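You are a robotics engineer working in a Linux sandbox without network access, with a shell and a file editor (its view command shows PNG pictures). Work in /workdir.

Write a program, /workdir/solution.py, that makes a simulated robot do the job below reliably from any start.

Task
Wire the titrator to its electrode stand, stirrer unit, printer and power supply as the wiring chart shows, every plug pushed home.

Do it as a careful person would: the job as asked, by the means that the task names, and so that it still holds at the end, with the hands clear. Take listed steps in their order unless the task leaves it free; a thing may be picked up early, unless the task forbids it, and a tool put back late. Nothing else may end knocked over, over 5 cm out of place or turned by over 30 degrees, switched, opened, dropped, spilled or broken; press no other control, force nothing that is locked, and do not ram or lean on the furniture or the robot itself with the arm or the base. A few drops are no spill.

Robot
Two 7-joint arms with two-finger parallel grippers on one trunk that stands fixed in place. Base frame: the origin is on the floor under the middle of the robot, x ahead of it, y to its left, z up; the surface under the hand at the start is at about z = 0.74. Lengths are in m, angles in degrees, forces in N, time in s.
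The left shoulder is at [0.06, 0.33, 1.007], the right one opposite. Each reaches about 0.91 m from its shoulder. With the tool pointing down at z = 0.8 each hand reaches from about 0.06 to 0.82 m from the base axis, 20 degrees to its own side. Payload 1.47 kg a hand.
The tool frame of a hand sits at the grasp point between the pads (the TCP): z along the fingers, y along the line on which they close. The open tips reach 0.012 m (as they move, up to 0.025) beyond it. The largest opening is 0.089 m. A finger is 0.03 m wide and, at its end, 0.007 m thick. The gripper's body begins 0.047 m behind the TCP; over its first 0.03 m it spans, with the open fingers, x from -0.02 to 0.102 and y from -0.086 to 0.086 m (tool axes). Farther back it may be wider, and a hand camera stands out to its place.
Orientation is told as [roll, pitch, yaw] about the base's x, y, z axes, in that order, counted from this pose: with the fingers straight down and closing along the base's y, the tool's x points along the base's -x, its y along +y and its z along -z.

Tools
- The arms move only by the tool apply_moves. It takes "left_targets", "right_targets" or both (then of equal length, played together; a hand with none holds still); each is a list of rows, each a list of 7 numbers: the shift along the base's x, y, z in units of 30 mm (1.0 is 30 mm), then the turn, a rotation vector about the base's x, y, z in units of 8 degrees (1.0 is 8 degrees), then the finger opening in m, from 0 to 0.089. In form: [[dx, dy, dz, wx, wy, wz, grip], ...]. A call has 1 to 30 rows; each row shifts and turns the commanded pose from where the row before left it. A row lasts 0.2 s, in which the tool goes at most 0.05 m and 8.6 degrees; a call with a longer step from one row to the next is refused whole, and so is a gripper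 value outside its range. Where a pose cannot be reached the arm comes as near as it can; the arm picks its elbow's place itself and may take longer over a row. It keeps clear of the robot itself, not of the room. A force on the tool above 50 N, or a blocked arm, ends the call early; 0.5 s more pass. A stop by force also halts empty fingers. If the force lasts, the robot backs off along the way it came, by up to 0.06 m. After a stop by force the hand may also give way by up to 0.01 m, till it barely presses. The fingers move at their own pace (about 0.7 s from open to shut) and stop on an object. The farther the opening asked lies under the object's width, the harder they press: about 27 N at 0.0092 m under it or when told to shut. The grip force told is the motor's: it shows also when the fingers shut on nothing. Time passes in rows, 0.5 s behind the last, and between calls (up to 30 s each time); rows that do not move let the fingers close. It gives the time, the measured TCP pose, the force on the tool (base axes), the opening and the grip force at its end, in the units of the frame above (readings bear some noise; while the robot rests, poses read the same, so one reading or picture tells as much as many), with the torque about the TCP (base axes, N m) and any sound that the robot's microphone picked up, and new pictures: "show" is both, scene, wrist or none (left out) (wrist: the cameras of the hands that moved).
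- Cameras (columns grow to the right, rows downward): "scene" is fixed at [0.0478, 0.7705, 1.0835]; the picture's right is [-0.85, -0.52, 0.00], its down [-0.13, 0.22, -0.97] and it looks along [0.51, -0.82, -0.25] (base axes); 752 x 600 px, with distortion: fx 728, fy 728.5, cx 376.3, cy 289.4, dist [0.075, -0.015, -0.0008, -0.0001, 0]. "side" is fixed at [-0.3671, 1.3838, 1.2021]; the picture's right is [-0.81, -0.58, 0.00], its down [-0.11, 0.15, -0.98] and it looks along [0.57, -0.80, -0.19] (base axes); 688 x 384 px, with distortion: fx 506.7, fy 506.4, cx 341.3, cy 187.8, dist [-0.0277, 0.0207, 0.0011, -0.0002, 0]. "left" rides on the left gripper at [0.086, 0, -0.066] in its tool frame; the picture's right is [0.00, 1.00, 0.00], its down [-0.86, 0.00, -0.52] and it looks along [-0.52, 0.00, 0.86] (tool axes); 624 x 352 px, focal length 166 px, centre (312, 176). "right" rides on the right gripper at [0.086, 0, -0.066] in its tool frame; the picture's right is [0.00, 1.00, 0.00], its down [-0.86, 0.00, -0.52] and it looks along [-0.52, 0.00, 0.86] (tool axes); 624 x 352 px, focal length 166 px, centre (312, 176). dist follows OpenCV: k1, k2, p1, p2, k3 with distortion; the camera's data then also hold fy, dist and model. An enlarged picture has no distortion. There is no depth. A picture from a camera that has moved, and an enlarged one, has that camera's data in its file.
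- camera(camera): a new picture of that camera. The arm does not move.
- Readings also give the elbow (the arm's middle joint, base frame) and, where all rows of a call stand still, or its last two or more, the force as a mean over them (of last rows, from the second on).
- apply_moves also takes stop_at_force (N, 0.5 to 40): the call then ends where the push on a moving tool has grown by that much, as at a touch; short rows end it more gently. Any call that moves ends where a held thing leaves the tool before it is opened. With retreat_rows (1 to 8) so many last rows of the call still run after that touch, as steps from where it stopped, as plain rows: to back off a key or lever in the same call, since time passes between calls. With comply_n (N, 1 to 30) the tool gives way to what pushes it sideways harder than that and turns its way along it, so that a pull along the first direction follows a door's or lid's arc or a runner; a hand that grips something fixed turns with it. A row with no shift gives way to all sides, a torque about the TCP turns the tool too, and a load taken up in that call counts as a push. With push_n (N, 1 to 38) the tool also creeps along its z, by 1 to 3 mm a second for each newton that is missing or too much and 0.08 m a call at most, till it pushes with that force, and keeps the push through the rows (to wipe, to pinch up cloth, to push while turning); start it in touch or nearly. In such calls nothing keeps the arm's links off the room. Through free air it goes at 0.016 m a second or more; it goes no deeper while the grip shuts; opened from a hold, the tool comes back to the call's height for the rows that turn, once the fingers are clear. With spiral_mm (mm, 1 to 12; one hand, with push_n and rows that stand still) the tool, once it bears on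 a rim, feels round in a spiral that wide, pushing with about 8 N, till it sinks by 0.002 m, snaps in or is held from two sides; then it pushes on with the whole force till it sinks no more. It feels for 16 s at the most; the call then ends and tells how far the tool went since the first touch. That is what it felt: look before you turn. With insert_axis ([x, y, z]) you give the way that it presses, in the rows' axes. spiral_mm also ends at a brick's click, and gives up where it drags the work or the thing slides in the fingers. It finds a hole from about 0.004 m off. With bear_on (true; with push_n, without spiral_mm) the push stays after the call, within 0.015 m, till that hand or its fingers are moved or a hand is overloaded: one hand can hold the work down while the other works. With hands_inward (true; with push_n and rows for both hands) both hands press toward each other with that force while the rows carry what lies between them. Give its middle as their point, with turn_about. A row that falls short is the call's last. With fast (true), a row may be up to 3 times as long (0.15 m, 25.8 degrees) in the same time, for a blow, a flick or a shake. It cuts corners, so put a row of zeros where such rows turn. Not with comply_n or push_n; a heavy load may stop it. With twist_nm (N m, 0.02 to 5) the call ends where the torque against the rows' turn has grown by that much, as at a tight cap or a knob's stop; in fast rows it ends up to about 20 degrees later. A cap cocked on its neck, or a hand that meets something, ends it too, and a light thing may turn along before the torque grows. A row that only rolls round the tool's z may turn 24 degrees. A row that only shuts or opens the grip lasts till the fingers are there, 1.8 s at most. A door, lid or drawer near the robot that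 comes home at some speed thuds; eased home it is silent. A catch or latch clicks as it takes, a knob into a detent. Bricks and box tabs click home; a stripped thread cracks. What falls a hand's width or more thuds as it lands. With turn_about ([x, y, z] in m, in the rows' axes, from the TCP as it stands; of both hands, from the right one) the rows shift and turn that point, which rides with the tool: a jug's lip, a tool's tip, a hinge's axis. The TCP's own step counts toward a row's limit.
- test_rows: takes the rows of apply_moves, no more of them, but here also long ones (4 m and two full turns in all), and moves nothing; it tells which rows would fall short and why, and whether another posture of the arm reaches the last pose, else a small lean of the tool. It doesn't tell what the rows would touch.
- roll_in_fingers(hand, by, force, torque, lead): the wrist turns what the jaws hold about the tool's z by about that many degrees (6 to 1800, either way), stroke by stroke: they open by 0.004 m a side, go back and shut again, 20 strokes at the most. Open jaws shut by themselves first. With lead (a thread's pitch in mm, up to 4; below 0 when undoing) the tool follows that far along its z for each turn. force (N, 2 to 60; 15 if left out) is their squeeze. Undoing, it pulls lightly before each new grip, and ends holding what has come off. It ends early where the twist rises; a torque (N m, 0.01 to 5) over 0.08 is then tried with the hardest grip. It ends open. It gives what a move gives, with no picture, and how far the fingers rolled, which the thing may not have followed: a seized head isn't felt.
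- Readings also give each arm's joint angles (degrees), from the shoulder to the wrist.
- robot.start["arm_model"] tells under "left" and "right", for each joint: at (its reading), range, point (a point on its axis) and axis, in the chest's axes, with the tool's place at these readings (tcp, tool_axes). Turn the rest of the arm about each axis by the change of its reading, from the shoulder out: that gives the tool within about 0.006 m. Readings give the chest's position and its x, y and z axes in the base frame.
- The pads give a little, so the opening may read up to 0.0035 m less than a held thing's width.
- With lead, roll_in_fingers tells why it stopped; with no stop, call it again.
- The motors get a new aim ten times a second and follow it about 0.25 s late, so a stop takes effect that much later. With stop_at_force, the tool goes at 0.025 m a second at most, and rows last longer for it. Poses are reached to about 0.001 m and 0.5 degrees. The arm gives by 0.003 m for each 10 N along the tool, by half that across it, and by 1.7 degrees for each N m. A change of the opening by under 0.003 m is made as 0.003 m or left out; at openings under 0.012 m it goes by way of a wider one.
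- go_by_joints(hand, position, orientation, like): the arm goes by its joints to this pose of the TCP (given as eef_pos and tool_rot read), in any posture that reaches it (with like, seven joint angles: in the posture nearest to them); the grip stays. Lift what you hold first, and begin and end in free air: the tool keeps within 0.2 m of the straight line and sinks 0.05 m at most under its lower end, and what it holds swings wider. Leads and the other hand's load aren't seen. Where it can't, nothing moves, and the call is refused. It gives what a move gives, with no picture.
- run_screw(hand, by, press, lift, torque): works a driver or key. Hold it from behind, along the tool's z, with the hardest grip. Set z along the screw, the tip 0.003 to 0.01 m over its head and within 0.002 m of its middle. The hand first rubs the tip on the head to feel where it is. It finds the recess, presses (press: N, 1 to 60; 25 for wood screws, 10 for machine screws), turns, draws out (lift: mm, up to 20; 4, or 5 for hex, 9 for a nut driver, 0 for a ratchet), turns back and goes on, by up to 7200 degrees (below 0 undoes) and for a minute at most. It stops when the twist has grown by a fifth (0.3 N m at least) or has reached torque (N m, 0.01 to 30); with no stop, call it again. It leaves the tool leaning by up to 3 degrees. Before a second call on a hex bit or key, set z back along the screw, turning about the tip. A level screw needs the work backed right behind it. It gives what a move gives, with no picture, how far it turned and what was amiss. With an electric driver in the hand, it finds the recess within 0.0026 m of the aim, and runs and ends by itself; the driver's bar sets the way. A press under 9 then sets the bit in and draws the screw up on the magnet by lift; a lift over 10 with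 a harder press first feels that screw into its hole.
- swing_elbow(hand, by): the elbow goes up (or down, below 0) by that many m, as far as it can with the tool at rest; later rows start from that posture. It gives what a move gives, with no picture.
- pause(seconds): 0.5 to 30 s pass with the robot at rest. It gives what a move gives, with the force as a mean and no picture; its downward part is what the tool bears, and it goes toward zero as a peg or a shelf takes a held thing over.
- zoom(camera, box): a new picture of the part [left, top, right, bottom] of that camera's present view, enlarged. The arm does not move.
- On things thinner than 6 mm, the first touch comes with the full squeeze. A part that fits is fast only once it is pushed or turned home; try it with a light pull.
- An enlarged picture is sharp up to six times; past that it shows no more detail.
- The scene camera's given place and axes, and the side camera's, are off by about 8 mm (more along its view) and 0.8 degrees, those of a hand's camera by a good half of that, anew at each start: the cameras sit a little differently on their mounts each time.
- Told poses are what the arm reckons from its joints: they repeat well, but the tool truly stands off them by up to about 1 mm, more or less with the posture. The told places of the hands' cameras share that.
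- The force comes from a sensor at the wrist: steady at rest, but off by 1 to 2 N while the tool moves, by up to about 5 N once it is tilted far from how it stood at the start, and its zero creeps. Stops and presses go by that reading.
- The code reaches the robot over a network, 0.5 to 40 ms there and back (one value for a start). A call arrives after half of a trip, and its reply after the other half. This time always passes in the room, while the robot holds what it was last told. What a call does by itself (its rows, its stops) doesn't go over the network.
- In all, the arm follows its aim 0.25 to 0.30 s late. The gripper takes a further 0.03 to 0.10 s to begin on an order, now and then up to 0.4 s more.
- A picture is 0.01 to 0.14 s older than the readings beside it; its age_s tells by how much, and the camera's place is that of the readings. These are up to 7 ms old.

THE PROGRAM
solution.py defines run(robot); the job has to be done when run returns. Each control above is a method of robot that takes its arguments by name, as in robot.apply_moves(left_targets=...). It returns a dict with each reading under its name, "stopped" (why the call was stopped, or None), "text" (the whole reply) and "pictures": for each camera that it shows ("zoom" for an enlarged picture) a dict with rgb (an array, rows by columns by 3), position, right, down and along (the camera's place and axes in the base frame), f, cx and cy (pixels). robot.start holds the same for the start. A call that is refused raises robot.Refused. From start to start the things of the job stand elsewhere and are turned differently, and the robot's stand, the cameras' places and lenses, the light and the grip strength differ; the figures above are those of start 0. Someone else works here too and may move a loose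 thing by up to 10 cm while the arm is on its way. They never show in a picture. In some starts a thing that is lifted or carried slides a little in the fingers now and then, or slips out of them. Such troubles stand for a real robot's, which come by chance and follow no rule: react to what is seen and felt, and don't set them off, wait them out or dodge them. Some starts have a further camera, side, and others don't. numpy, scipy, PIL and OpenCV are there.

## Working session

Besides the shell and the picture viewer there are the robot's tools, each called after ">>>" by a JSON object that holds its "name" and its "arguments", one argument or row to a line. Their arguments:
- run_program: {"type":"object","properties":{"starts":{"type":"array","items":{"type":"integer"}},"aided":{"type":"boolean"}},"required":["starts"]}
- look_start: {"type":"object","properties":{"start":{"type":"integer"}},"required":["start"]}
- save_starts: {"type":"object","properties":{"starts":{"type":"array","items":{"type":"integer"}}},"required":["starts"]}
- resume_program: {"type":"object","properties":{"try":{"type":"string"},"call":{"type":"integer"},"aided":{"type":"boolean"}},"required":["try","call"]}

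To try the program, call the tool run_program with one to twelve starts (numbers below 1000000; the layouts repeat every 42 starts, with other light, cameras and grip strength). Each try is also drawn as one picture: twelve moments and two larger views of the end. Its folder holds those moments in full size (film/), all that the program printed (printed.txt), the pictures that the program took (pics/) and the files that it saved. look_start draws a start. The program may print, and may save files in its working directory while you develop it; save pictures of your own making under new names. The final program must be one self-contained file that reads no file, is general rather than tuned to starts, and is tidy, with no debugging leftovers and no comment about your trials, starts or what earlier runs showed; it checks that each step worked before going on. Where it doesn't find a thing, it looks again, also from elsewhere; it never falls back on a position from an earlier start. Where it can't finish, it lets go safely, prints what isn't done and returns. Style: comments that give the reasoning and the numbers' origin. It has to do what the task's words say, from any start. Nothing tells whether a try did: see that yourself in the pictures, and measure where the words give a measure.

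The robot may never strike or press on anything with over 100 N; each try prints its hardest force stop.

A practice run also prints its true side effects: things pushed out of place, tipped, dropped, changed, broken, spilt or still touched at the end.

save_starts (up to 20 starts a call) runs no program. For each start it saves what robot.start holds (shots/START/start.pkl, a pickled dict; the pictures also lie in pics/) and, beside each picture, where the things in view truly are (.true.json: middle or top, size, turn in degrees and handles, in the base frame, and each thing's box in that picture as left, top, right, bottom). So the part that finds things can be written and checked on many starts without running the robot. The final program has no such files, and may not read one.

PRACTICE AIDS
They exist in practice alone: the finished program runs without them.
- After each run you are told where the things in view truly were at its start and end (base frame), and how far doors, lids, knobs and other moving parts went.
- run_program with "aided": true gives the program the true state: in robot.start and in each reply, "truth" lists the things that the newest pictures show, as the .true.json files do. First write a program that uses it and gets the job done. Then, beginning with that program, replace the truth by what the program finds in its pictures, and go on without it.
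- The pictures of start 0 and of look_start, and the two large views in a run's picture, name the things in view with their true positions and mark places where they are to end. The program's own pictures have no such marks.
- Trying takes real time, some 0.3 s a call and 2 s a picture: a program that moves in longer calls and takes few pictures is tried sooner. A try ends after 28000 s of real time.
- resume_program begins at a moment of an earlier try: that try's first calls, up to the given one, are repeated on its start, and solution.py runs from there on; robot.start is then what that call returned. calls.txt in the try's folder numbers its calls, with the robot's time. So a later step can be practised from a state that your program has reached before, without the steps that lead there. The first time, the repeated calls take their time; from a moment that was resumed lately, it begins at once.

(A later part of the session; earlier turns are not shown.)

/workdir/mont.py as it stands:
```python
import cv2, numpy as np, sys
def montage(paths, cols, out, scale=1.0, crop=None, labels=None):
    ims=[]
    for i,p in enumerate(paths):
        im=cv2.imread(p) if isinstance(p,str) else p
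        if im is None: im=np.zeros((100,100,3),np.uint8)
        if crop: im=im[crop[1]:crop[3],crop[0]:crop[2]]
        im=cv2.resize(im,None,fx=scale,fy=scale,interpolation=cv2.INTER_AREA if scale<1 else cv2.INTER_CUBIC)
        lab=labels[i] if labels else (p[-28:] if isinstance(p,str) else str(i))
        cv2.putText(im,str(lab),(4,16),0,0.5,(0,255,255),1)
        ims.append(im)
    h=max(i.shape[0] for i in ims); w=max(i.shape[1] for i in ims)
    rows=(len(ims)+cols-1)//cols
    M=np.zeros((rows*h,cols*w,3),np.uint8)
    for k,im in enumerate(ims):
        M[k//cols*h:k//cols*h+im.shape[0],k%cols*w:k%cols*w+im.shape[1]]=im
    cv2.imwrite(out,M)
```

```bash
cd /workdir && cat dev/p2_hand.py && cat dev/devlog.py && cat build.sh
```

```text
# ---------------------------------------------------------------- the hands

WIDE = 0.089
AJAR = 0.03  # passes a plug with 7 mm to spare on each side
NARROW = 0.023  # and with 3.5 mm: for tight places


class Trouble(Exception):
    """A step did not work."""


class Hand:
    """One arm with its gripper and camera."""

    def __init__(self, robot, side):
        self.robot, self.side = robot, side
        self.outward = 1 if side == "left" else -1
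        self.reply = robot.start
        self.opening = self.width
        self.mount = CAMERA
        self.parked = False

    @property
    def pose(self):
        turn = Rotation.from_euler("xyz", self.reply[self.side + "_tool_rot"], degrees=True)
        return Pose(self.reply[self.side + "_eef_pos"], turn.as_matrix())

    @property
    def width(self):
        return self.reply[self.side + "_grip_width"]

    @property
    def holding(self):
        """Whether the fingers are shut on a plug (13 mm at its thinnest), not on a cord or nothing."""
        return self.opening == 0 and self.width > 0.011

    @property
    def force(self):
        return np.array(self.reply[self.side + "_force"])

    def rows(self, targets, step, swing=8):
        """Rows along straight lines through the targets, `step` m or `swing` degrees at most each."""
        rows, here = [], self.pose
        for target in targets:
            shift = target.p - here.p
            turn = Rotation.from_matrix(target.R @ here.R.T).as_rotvec(degrees=True)
            count = int(max(length(shift) / step, length(turn) / swing)) + 1
            rows += [[*map(float, shift / count / 0.03), *map(float, turn / count / 8), self.opening]] * count
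            here = target
        return rows

    def play(self, rows, **options):
        """Plays the rows; tells whether they ran to their end."""
        self.parked = False
        for first in range(0, len(rows), 30):
            self.reply = self.robot.apply_moves(**{self.side + "_targets": rows[first:first + 30]}, **options)
            if self.reply["stopped"]:
                return False
        return True

    def still(self, count):
        return [[0.0] * 6 + [self.opening]] * count

    def move(self, *targets, step=0.04, **options):
        return self.play(self.rows(targets, step), **options)

    def reaches(self, *targets):
        rows = self.rows(targets, step=1, swing=60)
        return "would fall short" not in self.robot.test_rows(**{self.side + "_targets": rows})["text"]

    def nudge(self, shift, turn=(0, 0, 0), **options):
        """A slow step (m; rotation vector, degrees) from where the hand was last told to be."""
        count = int(length(shift) / MM - 0.01) + 1
        row = [*map(float, np.divide(shift, count * 0.03)), *map(float, np.divide(turn, count * 8)), self.opening]
        # The still rows at the end make the force reading a mean at rest.
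        return self.play([row] * count + self.still(2), **options)

    def is_at(self, target, within):
        return length(self.pose.p - target.p) < within

    def heard(self, sound):
        return any(line.startswith("heard") and sound in line for line in self.reply["text"].split("\n"))

    def set_opening(self, opening):
        self.opening = opening
        self.play(self.still(1))

    def look(self, point=None, zoom=1.0):
        """A picture, enlarged about the point."""
        if point is None:
            return View(self.robot.camera(camera=self.side)["pictures"][self.side], self.mount, self.width)
        seen = (self.pose @ self.mount).inverse()(point)
        half = np.round(PICTURE / zoom / 2)
        middle = np.round(np.clip(PICTURE / 2 + FOCAL * seen[:2] / seen[2], half, PICTURE - half))
        box = [int(value) for value in (*(middle - half), *(middle + half))]
        return View(self.robot.zoom(camera=self.side, box=box)["pictures"]["zoom"], self.mount, self.width)

    def park(self):
        """Up first, then to its own side, out of the other hand's way and view."""
        if not self.parked:
            here = self.pose
            self.move(Pose([*here.p[:2], max(here.p[2], 0.95)], here.R), level([0.33, 0.5 * self.outward, 1.08], 0))
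            self.parked = True

    def calibrate(self):
        """Finds the camera's true pose from the fingers, open and ajar, before the bench."""
        best = 0
        for x, y in ((0.4, 0.2), (0.45, 0.1), (0.38, 0.35)):
            self.mount, views = CAMERA, []
            self.move(level([x, y * self.outward, 0.88], 0))
            for opening, zoom in ((WIDE, 2.5), (AJAR, 3)):
                self.set_opening(opening)
                views.append(self.look(self.pose([0, 0, -0.005]), zoom))
            mount, quality = calibrate(views)
            if quality > best:
                best, found = quality, mount
            if quality > 0.75:
                break
        self.mount = found
        dbg(self.side, "calibrated", round(best, 2), fmt(CAMERA.inverse() @ found))


# ---- development only: records every call
import pickle as _pk, time as _tm, traceback as _tb
np.set_printoptions(precision=2, suppress=True, linewidth=220)
class _Log:
    def __init__(s, robot):
        s._r = robot; s.start = robot.start; s.Refused = robot.Refused; s.log = [('start', {}, robot.start)]
    def __getattr__(s, name):
        def call(**kw):
            try: r = getattr(s._r, name)(**kw)
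            except s._r.Refused as e:
                s.log.append((name, kw, ('refused', str(e)))); raise
            s.log.append((name, kw, r)); return r
        return call
_run = run
LOG = None
def N(): return '[%d]' % (len(LOG.log) - 1)
def fmt(p): return '[%.1f %.1f %.1f|%.1f %.1f %.1f]' % (*(p.p * 1e3), *Rotation.from_matrix(p.R).as_rotvec(degrees=True))
DBG = []
def dbg(*a):
    DBG.append(' '.join([N()] + [fmt(x) if isinstance(x, Pose) else '%.2f' % x if isinstance(x, (float, np.floating)) else x.colour[:3] + '>' + x.unit[:3] if isinstance(x, Socket) else str(x) for x in a]))
def run(robot):
    global LOG
    LOG = _Log(robot); t0 = _tm.time()
    try: _run(LOG)
    except Exception: print(_tb.format_exc())
    finally:
        DBG.append('calls %d real %.0f' % (len(LOG.log), _tm.time() - t0))
        import re
        open('dbg.txt', 'w').write(re.sub(' +', ' ', '\n'.join(DBG)).replace('[ ', '[').replace(' ]', ']') + '\n')
        _pk.dump(LOG.log, open('calls.pkl', 'wb'))
#!/bin/bash
# build.sh dev | final
cd /workdir
if [ "$1" = final ]; then cat dev/p1_vision.py dev/p2_hand.py dev/p3_job.py | grep -v '^ *dbg(' > solution.py
else cat dev/p1_vision.py dev/p2_hand.py dev/p3_job.py dev/devlog.py > solution.py; fi
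python3 -c "import solution" && wc -l solution.py
```

```bash
cd /workdir && cat dev/p1_vision.py | head -400
```

```text
"""Wire the titrator to its electrode stand, stirrer unit, printer and power supply."""
import itertools
from collections import Counter, namedtuple
from functools import lru_cache

import cv2
import numpy as np
from scipy.ndimage import gaussian_filter1d
from scipy.spatial.transform import Rotation

MM = 0.001
UP = np.array([0.0, 0.0, 1.0])
BENCH = 0.74

# ---------------------------------------------------------------- the equipment
# Sizes are in mm, measured in enlarged pictures of the things themselves.

# The wiring chart: each lead's unit, and its port on the titrator.
CHART = {
    "red": ("electrode stand", "PH"),
    "yellow": ("stirrer unit", "STIRRER"),
    "blue": ("printer", "PRINTER"),
    "black": ("power supply", "POWER"),
}

# A port has the colour of the plugs that fit it, and its name printed above it
# (letters so wide and high). A unit's name is printed below its ports.
Port = namedtuple("Port", "name fits letters")
Unit = namedtuple("Unit", "width height letters ports")
UNITS = {
    "electrode stand": Unit(90, 70, (67, 5), [Port("SIGNAL", "red", (28, 5.4))]),
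    "stirrer unit": Unit(110, 78, (85, 8.3), [Port("CONTROL", "yellow", (30, 4.4))]),
    "titrator": Unit(240, 100, (82, 10.5), [
        Port("PH", "red", (13.5, 6.7)), Port("TEMP", "red", (28.5, 6.7)),
        Port("STIRRER", "yellow", (31, 4.4)), Port("PC", "blue", (14, 6.7)),
        Port("PRINTER", "blue", (31.5, 4.6)), Port("POWER", "black", (31, 5.5))]),
    "printer": Unit(110, 95, (71, 11), [Port("DATA", "blue", (26, 6.9))]),
    "power supply": Unit(90, 78, (68, 6.1), [Port("OUTPUT", "black", (29, 4.8))]),
}
UNIT_DEPTH = 140
PORT_HEIGHT = 46
PORT_PITCH = 36.7

# A plug's metal tip: its length, then its half width and half height or its
# radius; the same for its hole, which is some 0.5 mm wider all round.
Tip = namedtuple("Tip", "length section hole")
TIPS = {
    "red": Tip(12, (1.75,), (2.1,)),
    "yellow": Tip(11, (5.85, 4.0), (6.37, 4.42)),
    "blue": Tip(7, (6.0, 2.25), (6.5, 2.76)),
    "black": Tip(8, (2.75,), (3.16,)),
}
BODY = np.array([15.0, 8.0, 6.5])  # half length, width and height of any plug's body
BODY_ROUNDING = 2.6
SLEEVE = (10.0, 4.3, 2.9)  # behind the body: length, radius at the body and at the cord
CORD_STEP = 0.01  # m between the points by which a cord is followed


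# ---------------------------------------------------------------- geometry

class Pose:
    """A frame: its origin p and its axes, the columns of R."""

    def __init__(self, p=(0, 0, 0), R=np.eye(3)):
        self.p, self.R = np.array(p, float), np.array(R, float)

    def __call__(self, points):
        return np.asarray(points, float) @ self.R.T + self.p

    def __matmul__(self, other):
        return Pose(self(other.p), self.R @ other.R)

    def inverse(self):
        return Pose(-self.R.T @ self.p, self.R.T)

    def moved(self, shift=(0, 0, 0), turn=(0, 0, 0)):
        """Shifted (m) and turned (rotation vector, degrees) in its own axes."""
        return self @ Pose(shift, rotation(turn))

    def raised(self, by):
        return Pose(self.p + by * UP, self.R)

    @property
    def heading(self):
        return np.degrees(np.arctan2(self.R[1, 0], self.R[0, 0]))


def rotation(vector):
    return cv2.Rodrigues(np.radians(np.array(vector, float)))[0]


def level(position, heading):
    return Pose(position, rotation([0, 0, heading]))


def length(vectors):
    return np.linalg.norm(vectors, axis=-1)


# The tool's axes when it points straight down. A "hand" pose is the tool's pose
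# with these taken out: x ahead, y to the left, z up, as for plugs and faces.
TOOL_DOWN = Pose(R=np.diag([-1.0, 1.0, -1.0]))
# The camera on the hand (axes: right, down, along), from the robot's description.
CAMERA = TOOL_DOWN @ Pose([0.0864, 0, -0.066], [[0, -0.856, -0.517], [1, 0, 0], [0, -0.517, 0.856]])
PICTURE = np.array([624, 352])
FOCAL = 166.2


# ---------------------------------------------------------------- pictures

class View:
    """A hand camera's picture. `mount` is the camera's true pose on the hand."""

    def __init__(self, picture, mount, opening):
        axes = np.array([picture[k] for k in ("right", "down", "along")], float).T
        told = Pose(picture["position"], Rotation.from_matrix(axes).as_matrix())
        self.hand = told @ CAMERA.inverse()
        self.camera = self.hand @ mount
        self.opening = opening
        self.f = picture["f"]
        self.centre = np.array([picture["cx"], picture["cy"]]) - 0.5  # pixel middles
        self.rgb = np.asarray(picture["rgb"], np.float32)
        self.grey = cv2.cvtColor(self.rgb, cv2.COLOR_RGB2GRAY)

    def project(self, points):
        q = (points - self.camera.p) @ self.camera.R
        return self.centre + self.f * q[..., :2] / np.maximum(q[..., 2:], MM)

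    def on_plane(self, pixels, height):
        """Where the pixels' rays meet the level plane at that height."""
        q = (np.asarray(pixels, float) - self.centre) / self.f
        rays = np.concatenate([q, np.ones_like(q[..., :1])], -1) @ self.camera.R.T
        return self.camera.p + rays * (height - self.camera.p[2]) / np.minimum(rays[..., 2:], -1e-3)

    def pixels_per_mm(self, point):
        return self.f * MM / max((point - self.camera.p) @ self.camera.R[:, 2], 0.02)

    def covered_by(self, *clouds):
        """The mask of the convex things that have these corner points."""
        mask = np.zeros(self.grey.shape, np.uint8)
        for cloud in clouds:
            if np.all((cloud - self.camera.p) @ self.camera.R[:, 2] > 0.005):
                cv2.fillConvexPoly(mask, cv2.convexHull(self.project(cloud).round().astype(np.int32)), 1)
        return mask

    def own_hand(self):
        """The mask of the fingers, their links and the gripper's body."""
        w = self.opening / MM / 2
        tip = -13.5 if w > 30 else -26
        boxes = [box_corners((-40, 20), (-90, 90), (47, 60))]
        for side in (-1, 1):
            boxes.append(box_corners((-16, 17), side * np.array([w - 2, w + 8]), (tip, tip + 45)))
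            boxes.append(box_corners((-10, 17), side * np.array([w, w + 14.5]), (tip + 7, tip + 45)))
            boxes.append(np.vstack([box_corners((-19, 19), side * np.array([w + 1, w + 22]), (tip + 36, tip + 50)),
                                    box_corners((-19, 19), side * np.array([10, 70]), (55, 60))]))
        return self.covered_by(*map(self.hand, boxes))


def finger_pads(opening):
    half = opening / MM / 2
    return [box_corners((-13, 12), side * np.array([half - 1, half + 7]), (-24, 10)) for side in (-1, 1)]


def box_corners(xs, ys, zs):
    return np.array([[x, y, z] for x in xs for y in ys for z in zs]) * MM


def sample(image, pixels, outside=None):
    pixels = np.asarray(pixels, np.float32)
    border = cv2.BORDER_REPLICATE if outside is None else cv2.BORDER_CONSTANT
    return cv2.remap(image, pixels[..., 0], pixels[..., 1], cv2.INTER_LINEAR,
                     borderMode=border, borderValue=outside or 0)


def normals_of(tangents):
    """Unit normals, outward for an outline that runs counter-clockwise in pixel numbers."""
    return np.stack([tangents[:, 1], -tangents[:, 0]], 1) / np.maximum(length(tangents), 1e-9)[:, None]


def find_edges(image, pixels, normals, reach, kind):
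    """Looks `reach` pixels along each normal for the strongest edge of a kind.

    The kinds are "rise" (brighter along the normal), "step" (either way) and
    "line" (thin and dark). Gives the edges' offsets and their contrasts.
    """
    steps = np.arange(-np.ceil(reach) - 4, np.ceil(reach) + 4.1, 0.5)
    across = pixels[:, None] + steps[:, None] * normals[:, None]
    tangents = normals[:, None, ::-1] * [1, -1]
    profile = np.mean([sample(image, across + k * tangents) for k in range(-2, 3)], 0)
    # The factors turn a Gaussian derivative (sigma of 1 pixel) into about the contrast.
    if kind == "line":
        # A step curves the profile as well, but leaves its two sides unequal.
        uneven = np.abs(np.roll(profile, 5, 1) - np.roll(profile, -5, 1))
        response = 12 * gaussian_filter1d(profile, 2, order=2) - 0.6 * uneven
    else:
        response = 6 * gaussian_filter1d(profile, 2, order=1)
        response = np.abs(response) if kind == "step" else response
    best = response[:, 8:-8].argmax(1) + 8
    before, peak, after = (response[np.arange(len(best)), best + k] for k in (-1, 0, 1))
    offsets = steps[best] + 0.25 * (before - after) / np.minimum(before - 2 * peak + after, -1e-6)
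    inside = np.all((pixels > 4) & (pixels < np.array(image.shape[::-1]) - 5), 1)
    return offsets, np.where(inside & (peak >= before) & (peak >= after), peak, 0)


# Model points with their places and normals in the picture, how far off the
# picture's edge lies along the normal, and whether there is one.
Edges = namedtuple("Edges", "points pixels normals offsets found")


def match_edges(image, points, pixels, normals, reach, kind, least):
    if len(points) == 0:
        return Edges(points, pixels, normals, np.zeros(0), np.zeros(0, bool))
    offsets, contrast = find_edges(image, pixels, normals, reach, kind)
    return Edges(points, pixels, normals, np.where(contrast > least, offsets, 0), contrast > least)


def joined(parts):
    return Edges(*(np.concatenate(column) for column in zip(*parts)))


def fit_edges(project, match, spread, reaches, start=None):
    """Fits a model's parameters to a picture's edges, looking ever less far for them.

    project(x, points) gives pixels, match(x, reach) gives Edges; `spread` is how
    far each parameter is expected to be off zero. Gives the parameters and the
    share of the model's points that have an edge within a pixel of them.
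    """
    spread = np.array(spread, float)
    x = np.zeros(len(spread)) if start is None else np.array(start, float)
    for reach in reaches:
        edges = match(x, reach)
        if edges.found.sum() < 6:
            return x, 0.0
        points, pixels, normals, offsets = (column[edges.found] for column in edges[:4])
        target = pixels + normals * offsets[:, None]

        def misfit(y):
            return ((project(y, points) - target) * normals).sum(1)

        here = misfit(x)
        slopes = np.stack([(misfit(x + 0.01 * step) - here) / 0.01 for step in np.diag(spread)], 1)
        for scale in np.geomspace(max(reach / 2, 0.6), 0.6, 6):
            # Neighbouring points share their errors, so each counts as good to 1 pixel.
            error = misfit(x)
            weighted = slopes.T / (1 + (error / scale) ** 2)
            x = x - spread * np.linalg.solve(weighted @ slopes + np.eye(len(x)), weighted @ error + x / spread)
    return x, np.sum(np.abs(misfit(x)) < 1) / len(edges.found)


def along_lines(lines):
    """Points (m) on lines given as (from, to, number of points) in mm, and their directions."""
    points = np.vstack([np.linspace(a, b, n) for a, b, n in lines]) * MM
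    directions = np.vstack([np.tile(np.subtract(b, a) / length(np.subtract(b, a)), (n, 1)) for a, b, n in lines])
    return points, directions


def projected(view, pose, points, directions):
    pixels = view.project(pose(points))
    return pixels, normals_of(view.project(pose(points + 0.1 * MM * directions)) - pixels)


# ---------------------------------------------------------------- the camera's mount

def finger_outline(opening):
    """The straight pieces of the fingers' outline as the camera sees it, in the hand's frame.

    They hold for the widest opening and for one of 30 mm. The figures were
    fitted to pictures whose cameras were calibrated on the units' faces.
    """
    wide = opening > 0.06
    w, z = (opening / MM / 2 - 1.1, -11.7) if wide else (opening / MM / 2, -23.9)
    lines = [((-13.8, w + 6.2, z + 13), (-13.8, w + 6.2, z + 6), 6),  # back of the finger
             ((-13.2, w + 5.3, z + 1.8), (-13.2, w + 2.8, z + 1.8), 4),  # its end
             ((-9, w - 0.44, z + 1.3), (9, w - 0.44, z + 1.3), 10),  # lower edge of the pad
             ((15.6, w - 0.44, z + 7), (15.6, w - 0.44, z + 25), 12)]  # its far edge
    if not wide:
        lines += [((-8, w + 10.8, z + 8.9), (-8, w + 8, z + 8.9), 4),  # the rib outside
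                  ((-6.2, w + 12.87, z + 22), (-6.2, w + 12.87, z + 13), 6)]
    points, directions = along_lines(lines)
    return np.vstack([points, points * [1, -1, 1]]), np.vstack([-directions, directions * [1, -1, 1]])


def calibrate(views):
    """The camera's true pose on the hand, from pictures of the fingers, and how well it fits."""
    outlines = [finger_outline(view.opening) for view in views]
    # The camera may sit 10 mm and more off its told place: try all shifts first.
    shifts = np.stack(np.meshgrid(*[np.arange(-24, 25, 1.5) * MM] * 3), -1).reshape(-1, 3)
    score = 0
    for view, (points, directions) in zip(views, outlines):
        normals = projected(view, view.hand, points, directions)[1] * 1.2 * view.pixels_per_mm(view.hand.p)
        pixels = view.project(view.hand(points) - (shifts @ view.camera.R.T)[:, None])
        image = cv2.GaussianBlur(np.log(view.grey + 10), (0, 0), 1.5)
        score = score + np.concatenate([  # in two halves: cv2.remap takes 32767 rows at most
            np.clip(sample(image, half + normals) - sample(image, half - normals), -0.6, 0.6).mean(1)
            for half in np.array_split(pixels, 2)])

    def seen_from(x, view):
        return view.camera @ CAMERA.moved(x[:3], x[3:]).inverse()

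    def project(x, tagged):
        return np.vstack([view.project(seen_from(x, view)(tagged[tagged[:, 3] == i, :3]))
                          for i, view in enumerate(views)])

    def match(x, reach):
        return joined([
            match_edges(view.grey, np.c_[points, np.full(len(points), i)],
                        *projected(view, seen_from(x, view), points, directions), reach, "rise", 12)
            for i, (view, (points, directions)) in enumerate(zip(views, outlines))])

    x, quality = fit_edges(project, match, [6 * MM] * 3 + [0.5] * 3, (8, 5, 3, 2),
                           start=[*shifts[score.argmax()], 0, 0, 0])
    return CAMERA.moved(x[:3], x[3:]), quality


# ---------------------------------------------------------------- the units' faces
# A face's pose lies in the middle of its row of ports, with x into the unit.

def port_offsets(name):
    """How far left of the face's middle each port lies (mm)."""
    count = len(UNITS[name].ports)
    return ((count - 1) / 2 - np.arange(count)) * PORT_PITCH


def port_pose(name, face, index):
    return face.moved([0, port_offsets(name)[index] * MM, 0])


def label_frame(name):
    """The thin frame printed round the ports: half width, lower and upper side (mm)."""
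    return (0.45 * UNITS[name].width - 2.8, *((-12.83, 19.9) if name == "titrator" else (-13.87, 17.98)))


FACE_CELL = 1.25  # mm in a pixel of a face's drawing
FACE_ROWS = np.arange(24, -35, -FACE_CELL)  # its rows' heights above the ports


def face_drawing(name):
    """The ink on a face: its lettering and holes, as seen from the front."""
    unit, fine = UNITS[name], 8
    scale = fine / FACE_CELL
    ink = np.zeros((len(FACE_ROWS) * fine, int((unit.width - 14) / FACE_CELL) * fine), np.float32)

    def patch(left, up, width, height):
        column = round(ink.shape[1] / 2 - (left + width / 2) * scale)
        row = round((FACE_ROWS[0] - up - height / 2) * scale + fine / 2)
        return ink[row:row + round(height * scale), column:column + round(width * scale)]

    def write(text, left, up, size):
        sheet = np.zeros((80, 50 * len(text)), np.uint8)
        cv2.putText(sheet, text, (10, 65), cv2.FONT_HERSHEY_SIMPLEX, 2, 1, 8)
        x, y, w, h = cv2.boundingRect(sheet)
        place = patch(left, up, *size)
        place[:] = 0.8 * cv2.resize(sheet[y:y + h, x:x + w].astype(np.float32), place.shape[::-1],
                                    interpolation=cv2.INTER_AREA)

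    write(name.upper(), 0, -23.3, unit.letters)
    for port, left in zip(unit.ports, port_offsets(name)):
        write(port.name, left, label_frame(name)[2] - 5.2, port.letters)
        hole = TIPS[port.fits].hole
        place = patch(left, 0, 2 * hole[0], 2 * hole[-1])
        rows, columns = np.ogrid[-1:1:place.shape[0] * 1j, -1:1:place.shape[1] * 1j]
        place[:] = 1 if len(hole) == 2 else rows ** 2 + columns ** 2 <= 1
    ink = cv2.resize(ink, None, fx=1 / fine, fy=1 / fine, interpolation=cv2.INTER_AREA)
    return cv2.GaussianBlur(ink, (0, 0), 1.0)


DRAWINGS = {name: face_drawing(name) for name in UNITS}


Sighting = namedtuple("Sighting", "score name pose view")


def search_faces(view, names, around, depth, width, turn):
    """Slides the faces' drawings over upright planes near the pose `around`.

    The planes lie up to `depth` before and behind it and are turned by up to
    `turn` degrees; a face may lie `width` to either side. Gives every fair match.
    """
    blur = max(0.6 * FACE_CELL * view.pixels_per_mm(around.p), 0.3)
    size = 2 * int(8 * view.pixels_per_mm(around.p)) + 3  # wider than any hole is high
    paper = cv2.morphologyEx(cv2.GaussianBlur(view.grey, (0, 0), 1), cv2.MORPH_CLOSE, np.ones((size, size)))
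    shown = 1 - in_the_way(view, around.p)
    ink = (1 - view.grey / np.maximum(paper, 20)) * shown
    layers = cv2.GaussianBlur(np.dstack([ink, shown]).astype(np.float32), (0, 0), blur)
    half = width / MM + max(UNITS[name].width for name in names) / 2
    lefts = np.arange(half, -half, -FACE_CELL)
    intrinsic = np.array([[view.f, 0, view.centre[0]], [0, view.f, view.centre[1]], [0, 0, 1]])
    cells = np.array([[0, 0, 0], [-FACE_CELL, 0, half], [0, -FACE_CELL, FACE_ROWS[0]]]) * MM
    sightings = []
    for heading in np.arange(-turn, turn + 0.1, 3):
        span = depth + width * np.sin(np.radians(abs(heading)))
        for ahead in np.arange(-span, span + MM, 3 * MM):
            plane = around.moved(turn=[0, 0, heading]).moved([ahead, 0, 0])
            seen = view.camera.inverse() @ plane
            if (plane.p - view.camera.p) @ plane.R[:, 0] < 0.06:
                continue
            homography = intrinsic @ (seen.R @ cells + np.outer(seen.p, [0, 0, 1]))
            strip, free = cv2.split(cv2.warpPerspective(layers, homography, (len(lefts), len(FACE_ROWS)),
                                                        flags=cv2.INTER_LINEAR | cv2.WARP_INVERSE_MAP))
            # A faint stripe keeps plain surfaces from correlating by their grain.
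```

```bash
cd /workdir && cat dev/p1_vision.py | sed -n '400,720p'; cat dev/rp.py; cat dev/ev.py
```

```text
            # A faint stripe keeps plain surfaces from correlating by their grain.
            strip[:, ::2] += 0.05
            for name in names:
                scores = cv2.matchTemplate(strip, DRAWINGS[name], cv2.TM_CCOEFF_NORMED)
                if scores.max() < 0.35:
                    continue
                # Ink that is hidden cannot match: make up for it, for up to 40 % of it.
                energy = DRAWINGS[name] ** 2
                scores /= np.sqrt(np.maximum(cv2.matchTemplate(free, energy / energy.sum(), cv2.TM_CCORR), 0.6))
                for k in np.flatnonzero((scores > 0.5) & (scores == cv2.dilate(scores, np.ones((1, 21))))):
                    left = half - (k + (DRAWINGS[name].shape[1] - 1) / 2) * FACE_CELL
                    sightings.append(Sighting(scores[0, k], name, plane.moved([0, left * MM, 0]), view))
    return sightings


def name_faces(sightings):
    """The small units look alike: the best match gets its name and its place, then the next best."""
    named = {}
    for new in sorted(sightings, key=lambda sighting: -sighting.score):
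        room = [abs(new.pose.p[1] - old.pose.p[1]) / MM - 0.35 * (UNITS[new.name].width + UNITS[name].width)
                for name, old in named.items()]
        if new.name not in named and min(room, default=1) > 0:
            named[new.name] = new
    return named


def rectangle(middle, half, low, high, spacing):
    """The four sides of a rectangle on a face, short of the corners, as lines."""
    corners = np.array([[0, middle - half, low], [0, middle + half, low],
                        [0, middle + half, high], [0, middle - half, high]])
    return [(a + 0.12 * (b - a), b + 0.12 * (a - b), int(length(b - a) / spacing) + 2)
            for a, b in zip(corners, np.roll(corners, -1, 0))]


def hole_outlines(name):
    lines = []
    for port, left in zip(UNITS[name].ports, port_offsets(name)):
        hole = TIPS[port.fits].hole
        if len(hole) == 2:
            lines += rectangle(left, hole[0], -hole[1], hole[1], 3)
            continue
        for angle in np.arange(12) * np.pi / 6:
            rim = np.array([0, left + hole[0] * np.cos(angle), hole[0] * np.sin(angle)])
            lines.append((rim, rim + [0, -np.sin(angle), np.cos(angle)], 1))
    return along_lines(lines)


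def fit_face(view, name, guess, off_mm, hidden=(), known=False):
    """Refines a face's pose on its printed frame and its holes; gives it and the fit's quality.

    The guess may be `off_mm` wrong; `hidden` lists the corner points of things in the
    way. A `known` face was fitted just before, in a picture that showed more of it.
    """
    frame = along_lines(rectangle(0, *label_frame(name), 2.5))
    holes = hole_outlines(name)
    blocked = in_the_way(view, guess.p) | view.covered_by(*hidden)
    blocked = cv2.dilate(blocked, np.ones((5, 5))).astype(np.float32)
    blocked[[0, -1]] = blocked[:, [0, -1]] = 1
    image = np.log(view.grey + 10)
    upright = level([*guess.p[:2], BENCH + PORT_HEIGHT * MM], guess.heading)

    def project(x, points):
        return view.project(upright.moved(x[:3], x[3:])(points))

    def match(x, reach):
        parts = []
        for (points, directions), kind, least in ((frame, "line", 0.025), (holes, "rise", 0.25)):
            pixels, normals = projected(view, upright.moved(x[:3], x[3:]), points, directions)
            free = sample(blocked, pixels[None])[0] < 0.1
            parts.append(match_edges(image, points[free], pixels[free], normals[free], reach, kind, least))
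        return joined(parts)

    # The unit stands level on the bench: only the arm's own errors tilt or lift it.
    spread = [1 * MM, 3 * MM, 0.7 * MM, 0.2, 0.2, 0.5] if known else [0.01, 0.01, 1.5 * MM, 0.25, 0.25, 5]
    reaches = np.geomspace(max(off_mm * view.pixels_per_mm(guess.p), 2), 2, 4)
    x, quality = fit_edges(project, match, spread, reaches, start=[0, 0, guess.p[2] - upright.p[2], 0, 0, 0])
    return upright.moved(x[:3], x[3:]), quality


# ---------------------------------------------------------------- the plugs
# A plug's pose lies in the middle of its body, with x toward the tip.

def ring(x, radius):
    angles = np.arange(24) * np.pi / 12
    return np.c_[np.full(24, x), radius * np.cos(angles), radius * np.sin(angles)] * MM


def plug_parts(colour):
    """Points whose convex hulls are a plug's body, sleeve and tip."""
    ball = np.vstack([ring(np.sin(a), np.cos(a)) for a in np.radians(np.arange(-90, 91, 30))])
    inner = BODY - BODY_ROUNDING
    body = BODY_ROUNDING * ball + np.where(ball < 0, -inner, inner) * MM
    body = np.vstack([body * signs for signs in ([1, 1, 1], [-1, -1, -1])])
    sleeve = np.vstack([ring(-BODY[0], SLEEVE[1]), ring(-BODY[0] - SLEEVE[0], SLEEVE[2])])
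    tip = TIPS[colour]
    end = BODY[0] + tip.length
    if len(tip.section) == 2:
        metal = box_corners((BODY[0], end), tip.section[0] * np.array([-1, 1]), tip.section[1] * np.array([-1, 1]))
    else:
        radius = tip.section[0]
        metal = np.vstack([ring(BODY[0], radius), ring(end, radius)])
    return body, sleeve, metal


PARTS = {colour: plug_parts(colour) for colour in CHART}


def paint(view, colour):
    """An image that is dark on a lead of that colour and about even on all that is grey."""
    r, g, b = np.moveaxis(view.rgb, 2, 0)
    if colour == "black":
        return view.rgb.max(2)
    return {"red": (g + b) / 2 - r, "yellow": b - (r + g) / 2, "blue": (r + g) / 2 - b}[colour]


def colour_masks(view):
    """For each lead's colour, how surely each pixel has it (0 to 1)."""
    rgb = cv2.GaussianBlur(view.rgb, (0, 0), 0.6)
    free = view.own_hand() == 0
    # Bench and housings are grey and fill most of any picture: they give the colour cast.
    grey = np.median(rgb[free][::7], 0) + 1
    r, g, b = np.moveaxis(rgb * grey.mean() / grey, 2, 0)
    bright = np.maximum(np.maximum(r, g), b)
    size = 2 * int(20 * min(view.pixels_per_mm(view.on_plane(PICTURE / 2, BENCH)), 6)) + 1  # wider than a plug
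    around = cv2.morphologyEx(cv2.GaussianBlur(bright, (0, 0), 2), cv2.MORPH_CLOSE, np.ones((size, size)))

    def ramp(value, low, high):
        return np.clip((value - low) / (high - low), 0, 1)

    masks = {"red": ramp((r - np.maximum(g, b)) / (bright + 10), 0.25, 0.4),
             "yellow": ramp((np.minimum(r, g) - b) / (bright + 10), 0.2, 0.35),
             "blue": ramp((b - np.maximum(r, g)) / (bright + 10), 0.12, 0.27)}
    # The black lead has 0.25 to 0.45 of the bench's brightness around it, deep shadow 0.5 and more.
    dark = ramp(bright / np.clip(around, 1, 1.1 * grey.mean()), 0.58, 0.46)
    masks["black"] = dark * (1 - ramp(cv2.dilate(sum(masks.values()), np.ones((3, 3))), 0, 0.5))
    return {colour: (mask * free).astype(np.float32) for colour, mask in masks.items()}


def disc(across):
    return cv2.getStructuringElement(cv2.MORPH_ELLIPSE, (int(across) | 1,) * 2)


def in_the_way(view, point):
    """The mask of the hand and the leads, before a face that lies about at that point."""
    masks, scale = colour_masks(view), view.pixels_per_mm(point)
    coloured = (masks["red"] + masks["yellow"] + masks["blue"] > 0.9).astype(np.uint8)
    # Print and holes are black too, but the strokes are thinner than a cord and the holes under 20 mm long.
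    black = cv2.morphologyEx((masks["black"] > 0.5).astype(np.uint8), cv2.MORPH_OPEN, disc(max(3 * scale, 3)))
    _, labels, boxes, _ = cv2.connectedComponentsWithStats(black)
    black &= (boxes[:, 2:4].max(1) > 20 * scale)[labels]
    return cv2.dilate(cv2.morphologyEx(coloured, cv2.MORPH_OPEN, disc(3)) | black, disc(5)) | view.own_hand()


def outline_of(view, pose, cloud, spacing):
    """Evenly spaced points on a convex part's outline: in the plug's frame, as pixels, their normals."""
    pixels = view.project(pose(cloud))
    order = cv2.convexHull(pixels.astype(np.float32), returnPoints=False)[:, 0]
    order = np.append(order, order[0])
    way = np.concatenate([[0], np.cumsum(length(np.diff(pixels[order], axis=0)))])
    at = np.linspace(0, way[-1], int(np.clip(way[-1] / spacing, 12, 200)), endpoint=False)

    def between(values, at):
        return np.stack([np.interp(at % way[-1], way, column) for column in values[order].T], 1)

    points = between(cloud, at)
    return points, view.project(pose(points)), normals_of(between(pixels, at + 1) - between(pixels, at - 1))


def fit_plug(view, colour, place, spread, off_mm, start=None):
    """Fits the pose place(x) of a plug to its outline; gives x and the fit's quality."""
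    image = paint(view, colour)
    body, sleeve, metal = PARTS[colour]
    # The pads mirror a plug, and are as dark as the black one: no outline shows against them.
    fingers = view.covered_by(*map(view.hand, finger_pads(view.opening)))
    if colour == "black":
        fingers |= view.own_hand()
    # The rounded edges mirror the bench, so the colour ends this many mm inside the outline.
    sheen = 0.3 if colour == "black" else 0.12
    scale = view.pixels_per_mm(place(np.zeros(len(spread))).p)

    def project(x, points):
        return view.project(place(x)(points))

    def match(x, reach):
        pose = place(x)
        from_behind = pose.inverse()(view.camera.p)[0] < BODY[0] * MM
        cord = np.vstack([ring(-BODY[0] - SLEEVE[0] + 0.5, SLEEVE[2] - 0.7), ring(-BODY[0] - SLEEVE[0] - 8, 4)])
        parts = []
        for cloud, others in ((body, [sleeve] if from_behind else [sleeve, metal]), (sleeve, [body, cord])):
            points, pixels, normals = outline_of(view, pose, cloud, 3)
            blocked = cv2.dilate(view.covered_by(*map(pose, others)), np.ones((5, 5))) | fingers
            free = sample(blocked.astype(np.float32), pixels[None])[0] < 0.5
            edges = match_edges(image, points[free], pixels[free], normals[free], reach, "rise", 8)
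            parts.append(edges._replace(offsets=edges.offsets + sheen * scale))
        return joined(parts)

    return fit_edges(project, match, spread, np.geomspace(max(off_mm * scale, 2), 2, 5), start)


def fit_held(view, colour, hold, slack):
    """Refines a plug's pose in the hand; it may have slid by `slack` (m ahead, m up, degrees of pitch).

    Its apparent width is left free, as shade between the fingers narrows it.
    """
    def place(x):
        return view.hand @ hold.moved(x[:3], x[3:6]) @ Pose(R=np.diag([1, 1 + x[6], 1]))

    spread = [slack[0], 0.7 * MM, slack[1], 0.3, slack[2], 0.5, 0.05]
    x, quality = fit_plug(view, colour, place, spread, 4)
    if quality < 0.6:  # it may have slid farther than the edges were looked for
        fits = [fit_plug(view, colour, place, np.multiply(spread, [2, 1, 1, 1, 2, 1, 1]), 4, [ahead, *[0] * 6])
                for ahead in (-0.012, -0.006, 0.006, 0.012)]
        x, quality = max([(x, quality), *fits], key=lambda fit: fit[1])
    return hold.moved(x[:3], x[3:6]), quality


def fit_lying(view, colour, guess, off_mm):
    """Refines the pose of a plug that lies flat on the bench; gives it and the fit's quality."""
    x, quality = fit_plug(view, colour, lambda x: guess.moved(x[:3], [0, 0, x[3]]), [0.005, 0.005, 0.3 * MM, 8], off_mm)
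    return level(guess([x[0], x[1], 0]), guess.heading + x[3]), quality


def fit_seated(view, colour, seat):
    """How far a plug stands out of its seat (m), and the fit's quality."""
    spread = [0.02, 0.7 * MM, 0.5 * MM, 1, 1, 1]
    fits = [fit_plug(view, colour, lambda x: seat.moved(x[:3], x[3:]), spread, 2.5, [-out, 0, 0, 0, 0, 0])
            for out in (0, 0.004, 0.008, 0.012)]
    x, quality = max(fits, key=lambda fit: fit[1])
    return -x[0], quality


def bench_map(view, image, corner, shape):
    """The image as seen from above, at the height of a lying plug's axis, a pixel a mm."""
    xs, ys = np.meshgrid(np.arange(shape[0]), np.arange(shape[1]), indexing="ij")
    points = np.stack([corner[0] + xs * MM, corner[1] + ys * MM, np.full(shape, BENCH + BODY[2] * MM)], -1)
    return sample(image, view.project(points), outside=0)


def match_plug(view, colour, masks, near):
    """Tries all headings of a plug that lies within 10 mm of `near`; gives the best."""
    half, slack = 50, 10
    size = 2 * (half + slack) + 1
    own = bench_map(view, masks[colour], near[:2] - (half + slack) * MM, (size, size))
    other = bench_map(view, sum(m for c, m in masks.items() if c != colour and c != "black"),
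                      near[:2] - (half + slack) * MM, (size, size))
    best = (-1, None)
    for heading in range(0, 360, 10):
        pose = level(near, heading)
        shapes = np.zeros((3, 2 * half + 1, 2 * half + 1), np.uint8)
        cord = np.vstack([ring(-BODY[0] - SLEEVE[0], 3), ring(-BODY[0] - SLEEVE[0] - 8, 6)])
        for shape, cloud in zip(shapes, (*PARTS[colour][:2], cord)):
            flat = (view.on_plane(view.project(pose(cloud)), near[2]) - near)[:, 1::-1] / MM + half
            cv2.fillConvexPoly(shape, cv2.convexHull((flat * 8).round().astype(np.int32)), 1, shift=3)
        body, sleeve = shapes[0], shapes[1] & ~shapes[0]
        rim = cv2.dilate(body | sleeve, disc(9)) & ~shapes.max(0)
        kernel = 0.75 * body / body.sum() + 0.25 * sleeve / max(sleeve.sum(), 1) - rim / rim.sum()
        # Where another lead lies, the picture says nothing for or against.
        scores = cv2.matchTemplate(own + 0.5 * np.clip(other, 0, 1 - own), kernel.astype(np.float32), cv2.TM_CCORR)
        k = np.unravel_index(scores.argmax(), scores.shape)
        if scores[k] > best[0]:
            best = (float(scores[k]), level(near + np.array([k[0] - slack, k[1] - slack, 0]) * MM, heading))
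    return best


def find_plugs(view, colour, masks, corner, shape, allowed):
    """The plugs of a colour that lie in a patch of the bench, as (score, pose), best first."""
    flat = bench_map(view, masks[colour], corner, shape)
    # A cord is 4 mm thick and a plug at least 13: only plugs have points 4.5 mm inside.
    depth = cv2.distanceTransform((flat > 0.5).astype(np.uint8), cv2.DIST_L2, 5)
    depth = cv2.GaussianBlur(np.where(depth > 25, 0, depth), (0, 0), 2)
    peaks = np.argwhere((depth == cv2.dilate(depth, np.ones((13, 13)))) & (depth > 3.5))
    peaks = sorted(peaks, key=lambda k: abs(depth[tuple(k)] - 8))
    places = [np.array([*(corner + k * MM), BENCH + BODY[2] * MM]) for k in peaks]
    tried = [match_plug(view, colour, masks, p) for p in [p for p in places if allowed(p)][:12]]
    found = []
    for score, pose in sorted(tried, key=lambda t: -t[0]):
        if all(length(pose.p - other.p) > 0.015 for _, other in found):
            found.append((score, pose))
    return found


def trace_cord(view, colour, masks, plug, steps):
    """Follows a lying plug's cord in steps of CORD_STEP, under other leads too; gives its points."""
    image = masks[colour] + 0.4 * sum(mask for other, mask in masks.items() if other != colour)
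    points, heading = [plug([-(BODY[0] + SLEEVE[0]) * MM, 0, 0])], plug.heading + 180
    bends = np.arange(-40, 41, 4)
    for _ in range(steps):
        angles = np.radians(heading + bends)
        ways = np.c_[np.cos(angles), np.sin(angles), 0 * angles]
        ahead = points[-1] + ways[:, None] * np.linspace(0.3, 1.5, 9)[:, None] * CORD_STEP
        scores = sample(image, view.project(ahead), outside=0).clip(0, 1).mean(1)
        # The cord is stiff: where it crosses itself it goes straight on.
        best = np.argmax(gaussian_filter1d(scores, 1.5) - 0.1 * (bends / 40) ** 2)
        if scores[best] < 0.25:
            break
        points.append(points[-1] + CORD_STEP * ways[best])
        heading += bends[best]
    return np.array(points)


def clutter_round(view, colour, masks, plug):
    """What else lies round a plug that is seen from above: a point in its frame for each square mm."""
    xs, ys = np.meshgrid(np.arange(-90, 70), np.arange(-60, 61), indexing="ij")
    points = np.stack([xs, ys, np.ones(xs.shape)], -1) * MM
    pixels = view.project(plug(points))
    # The plug and its own cord don't count, nor the dark shadow within 3 mm of them.
    own = view.covered_by(*map(plug, PARTS[colour]))
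    scale = view.pixels_per_mm(plug.p)
    cord = view.project(trace_cord(view, colour, masks, plug, 8))
    cv2.polylines(own, [cord.round().astype(np.int32)], False, 1, int(4 * scale))
    own = cv2.dilate(own, disc(6 * scale))
    others = sum(mask * (1 - own) if other in (colour, "black") else mask for other, mask in masks.items())
    flat = (sample(others, pixels, outside=0) > 0.5).astype(np.uint8)
    return points[cv2.morphologyEx(flat, cv2.MORPH_OPEN, disc(3)) > 0]
"""offline access to a recorded run"""
import sys,glob,pickle,time; sys.path.insert(0,'dev'); sys.path.insert(0,'.')
import p1_vision as V
from p1_vision import *
from mont import montage
np.set_printoptions(precision=2,suppress=True,linewidth=220)
def fmt(p): return '%s %s' % (p.p * 1e3, Rotation.from_matrix(p.R).as_rotvec(degrees=True))
def tface(t): return level([*t['centre'][:2],BENCH+.046],t['yaw']+90).moved([-.07,0,0])
class Rec:
    def __init__(s,run):
        if not run.startswith('runs/'): run='runs/'+run
        s.run=run; s.log=pickle.load(open(run+'/calls.pkl','rb')); s.mount={}
        for h in('left','right'):
            s.mount[h]=CAMERA
            idx=[i for i,(n,kw,r) in enumerate(s.log) if n=='zoom' and kw['camera']==h][:2]
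            if idx: s.mount[h]=calibrate([s.view(i) for i in idx])[0]
    def st(s,i):
        while not(isinstance(s.log[i][2],dict) and 'left_grip_width' in s.log[i][2]): i-=1
        return s.log[i][2]
    def pics(s): return [i for i,(n,kw,r) in enumerate(s.log) if n in('zoom','camera')]
    def view(s,i):
        n,kw,r=s.log[i]; h=kw['camera']
        return View(r['pictures']['zoom' if n=='zoom' else h],s.mount[h],s.st(i)[h+'_grip_width'])
    def truth(s,i,name): return [t for t in s.log[i][2].get('truth') or [] if t['name']==name]
def img(v,s=1): return cv2.resize(v.rgb[...,::-1].astype(np.uint8),None,fx=s,fy=s,interpolation=cv2.INTER_CUBIC)
def draw(v,c,pose,im,col=(0,255,0),s=1):
    for cloud in PARTS[c]:
        h=cv2.convexHull((v.project(pose(cloud))*s+(s-1)/2).astype(np.float32))
        cv2.polylines(im,[(h*16).round().astype(np.int32)],True,col,1,cv2.LINE_AA,4)
def drawface(v,n,pose,im,col=(255,0,255),s=1):
    for pts in (along_lines(rectangle(0,*label_frame(n),2.5))[0],hole_outlines(n)[0]):
        for u in v.project(pose(pts))*s+(s-1)/2: cv2.circle(im,tuple((u*16).round().astype(int)),12,col,-1,cv2.LINE_AA,4)
if __name__=='__main__':
    R=Rec(sys.argv[1]); idx=eval(sys.argv[2]) if len(sys.argv)>2 else R.pics(); sc=float(sys.argv[3]) if len(sys.argv)>3 else 1
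    idx=[i for i in idx if i in R.pics()]
    montage([img(R.view(i)) for i in idx],int(3/sc),'v/m1.png',sc,labels=idx)
"""summary of a batch: python3 dev/ev.py 011"""
import sys,glob,re,pickle,numpy as np
TOT={'red':54,'yellow':53,'blue':49,'black':50}
PORT={'red':('electrode stand',0),'yellow':('stirrer unit',2),'blue':('printer',4),'black':('power supply',5)}
for run in sorted(glob.glob('runs/%s_start*'%sys.argv[1]),key=lambda r:int(r.split('start')[1])):
    try: T=open(run+'/dbg.txt').read()
    except OSError: print(run,'no dbg'); continue
    log=pickle.load(open(run+'/calls.pkl','rb')); res={}
    for n,kw,r in log:
        tr=r.get('truth') if isinstance(r,dict) else None
        if not tr: continue
        for c,(u,k) in PORT.items():
            for name,off in((u,0),('titrator',(2.5-k)*36.7)):
                U=[t for t in tr if t['name']==name]; P=[t for t in tr if t['name']==c+' plug']
                if U and P:
                    a=np.radians(U[0]['yaw']+90); R=np.array([[np.cos(a),np.sin(a)],[-np.sin(a),np.cos(a)]])
                    d=min((R@(np.array(p['centre'][:2])-U[0]['centre'][:2])*1e3+[70+TOT[c]/2-(TOT[c]-42),-off] for p in P),key=np.linalg.norm)
                    if np.linalg.norm(d)<30: res[c,name]=d[0]
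    print(run[5:],'connects',T.count('CONNECT'),T.strip().split('\n')[-1],'home',' '.join('%.0f'%v for v in res.values()),'|',open(run+'/printed.txt').read().strip().replace('\n',' / ')[-400:])
    ent=re.findall(r'\[(\d+)\] entry \[(.*?)\] (\d+) direct (\d+)',T)
    e=['%s:%s(%s/%s)'%(i,x.replace('.','').replace(' ',','),a,b) for i,x,a,b in ent if int(b)>10]
    if e: print('    entries',' '.join(e))
    for l in T.split('\n'):
        if 'TROUBLE' in l or 'pushed False' in l: print('   ',l[:110])
```

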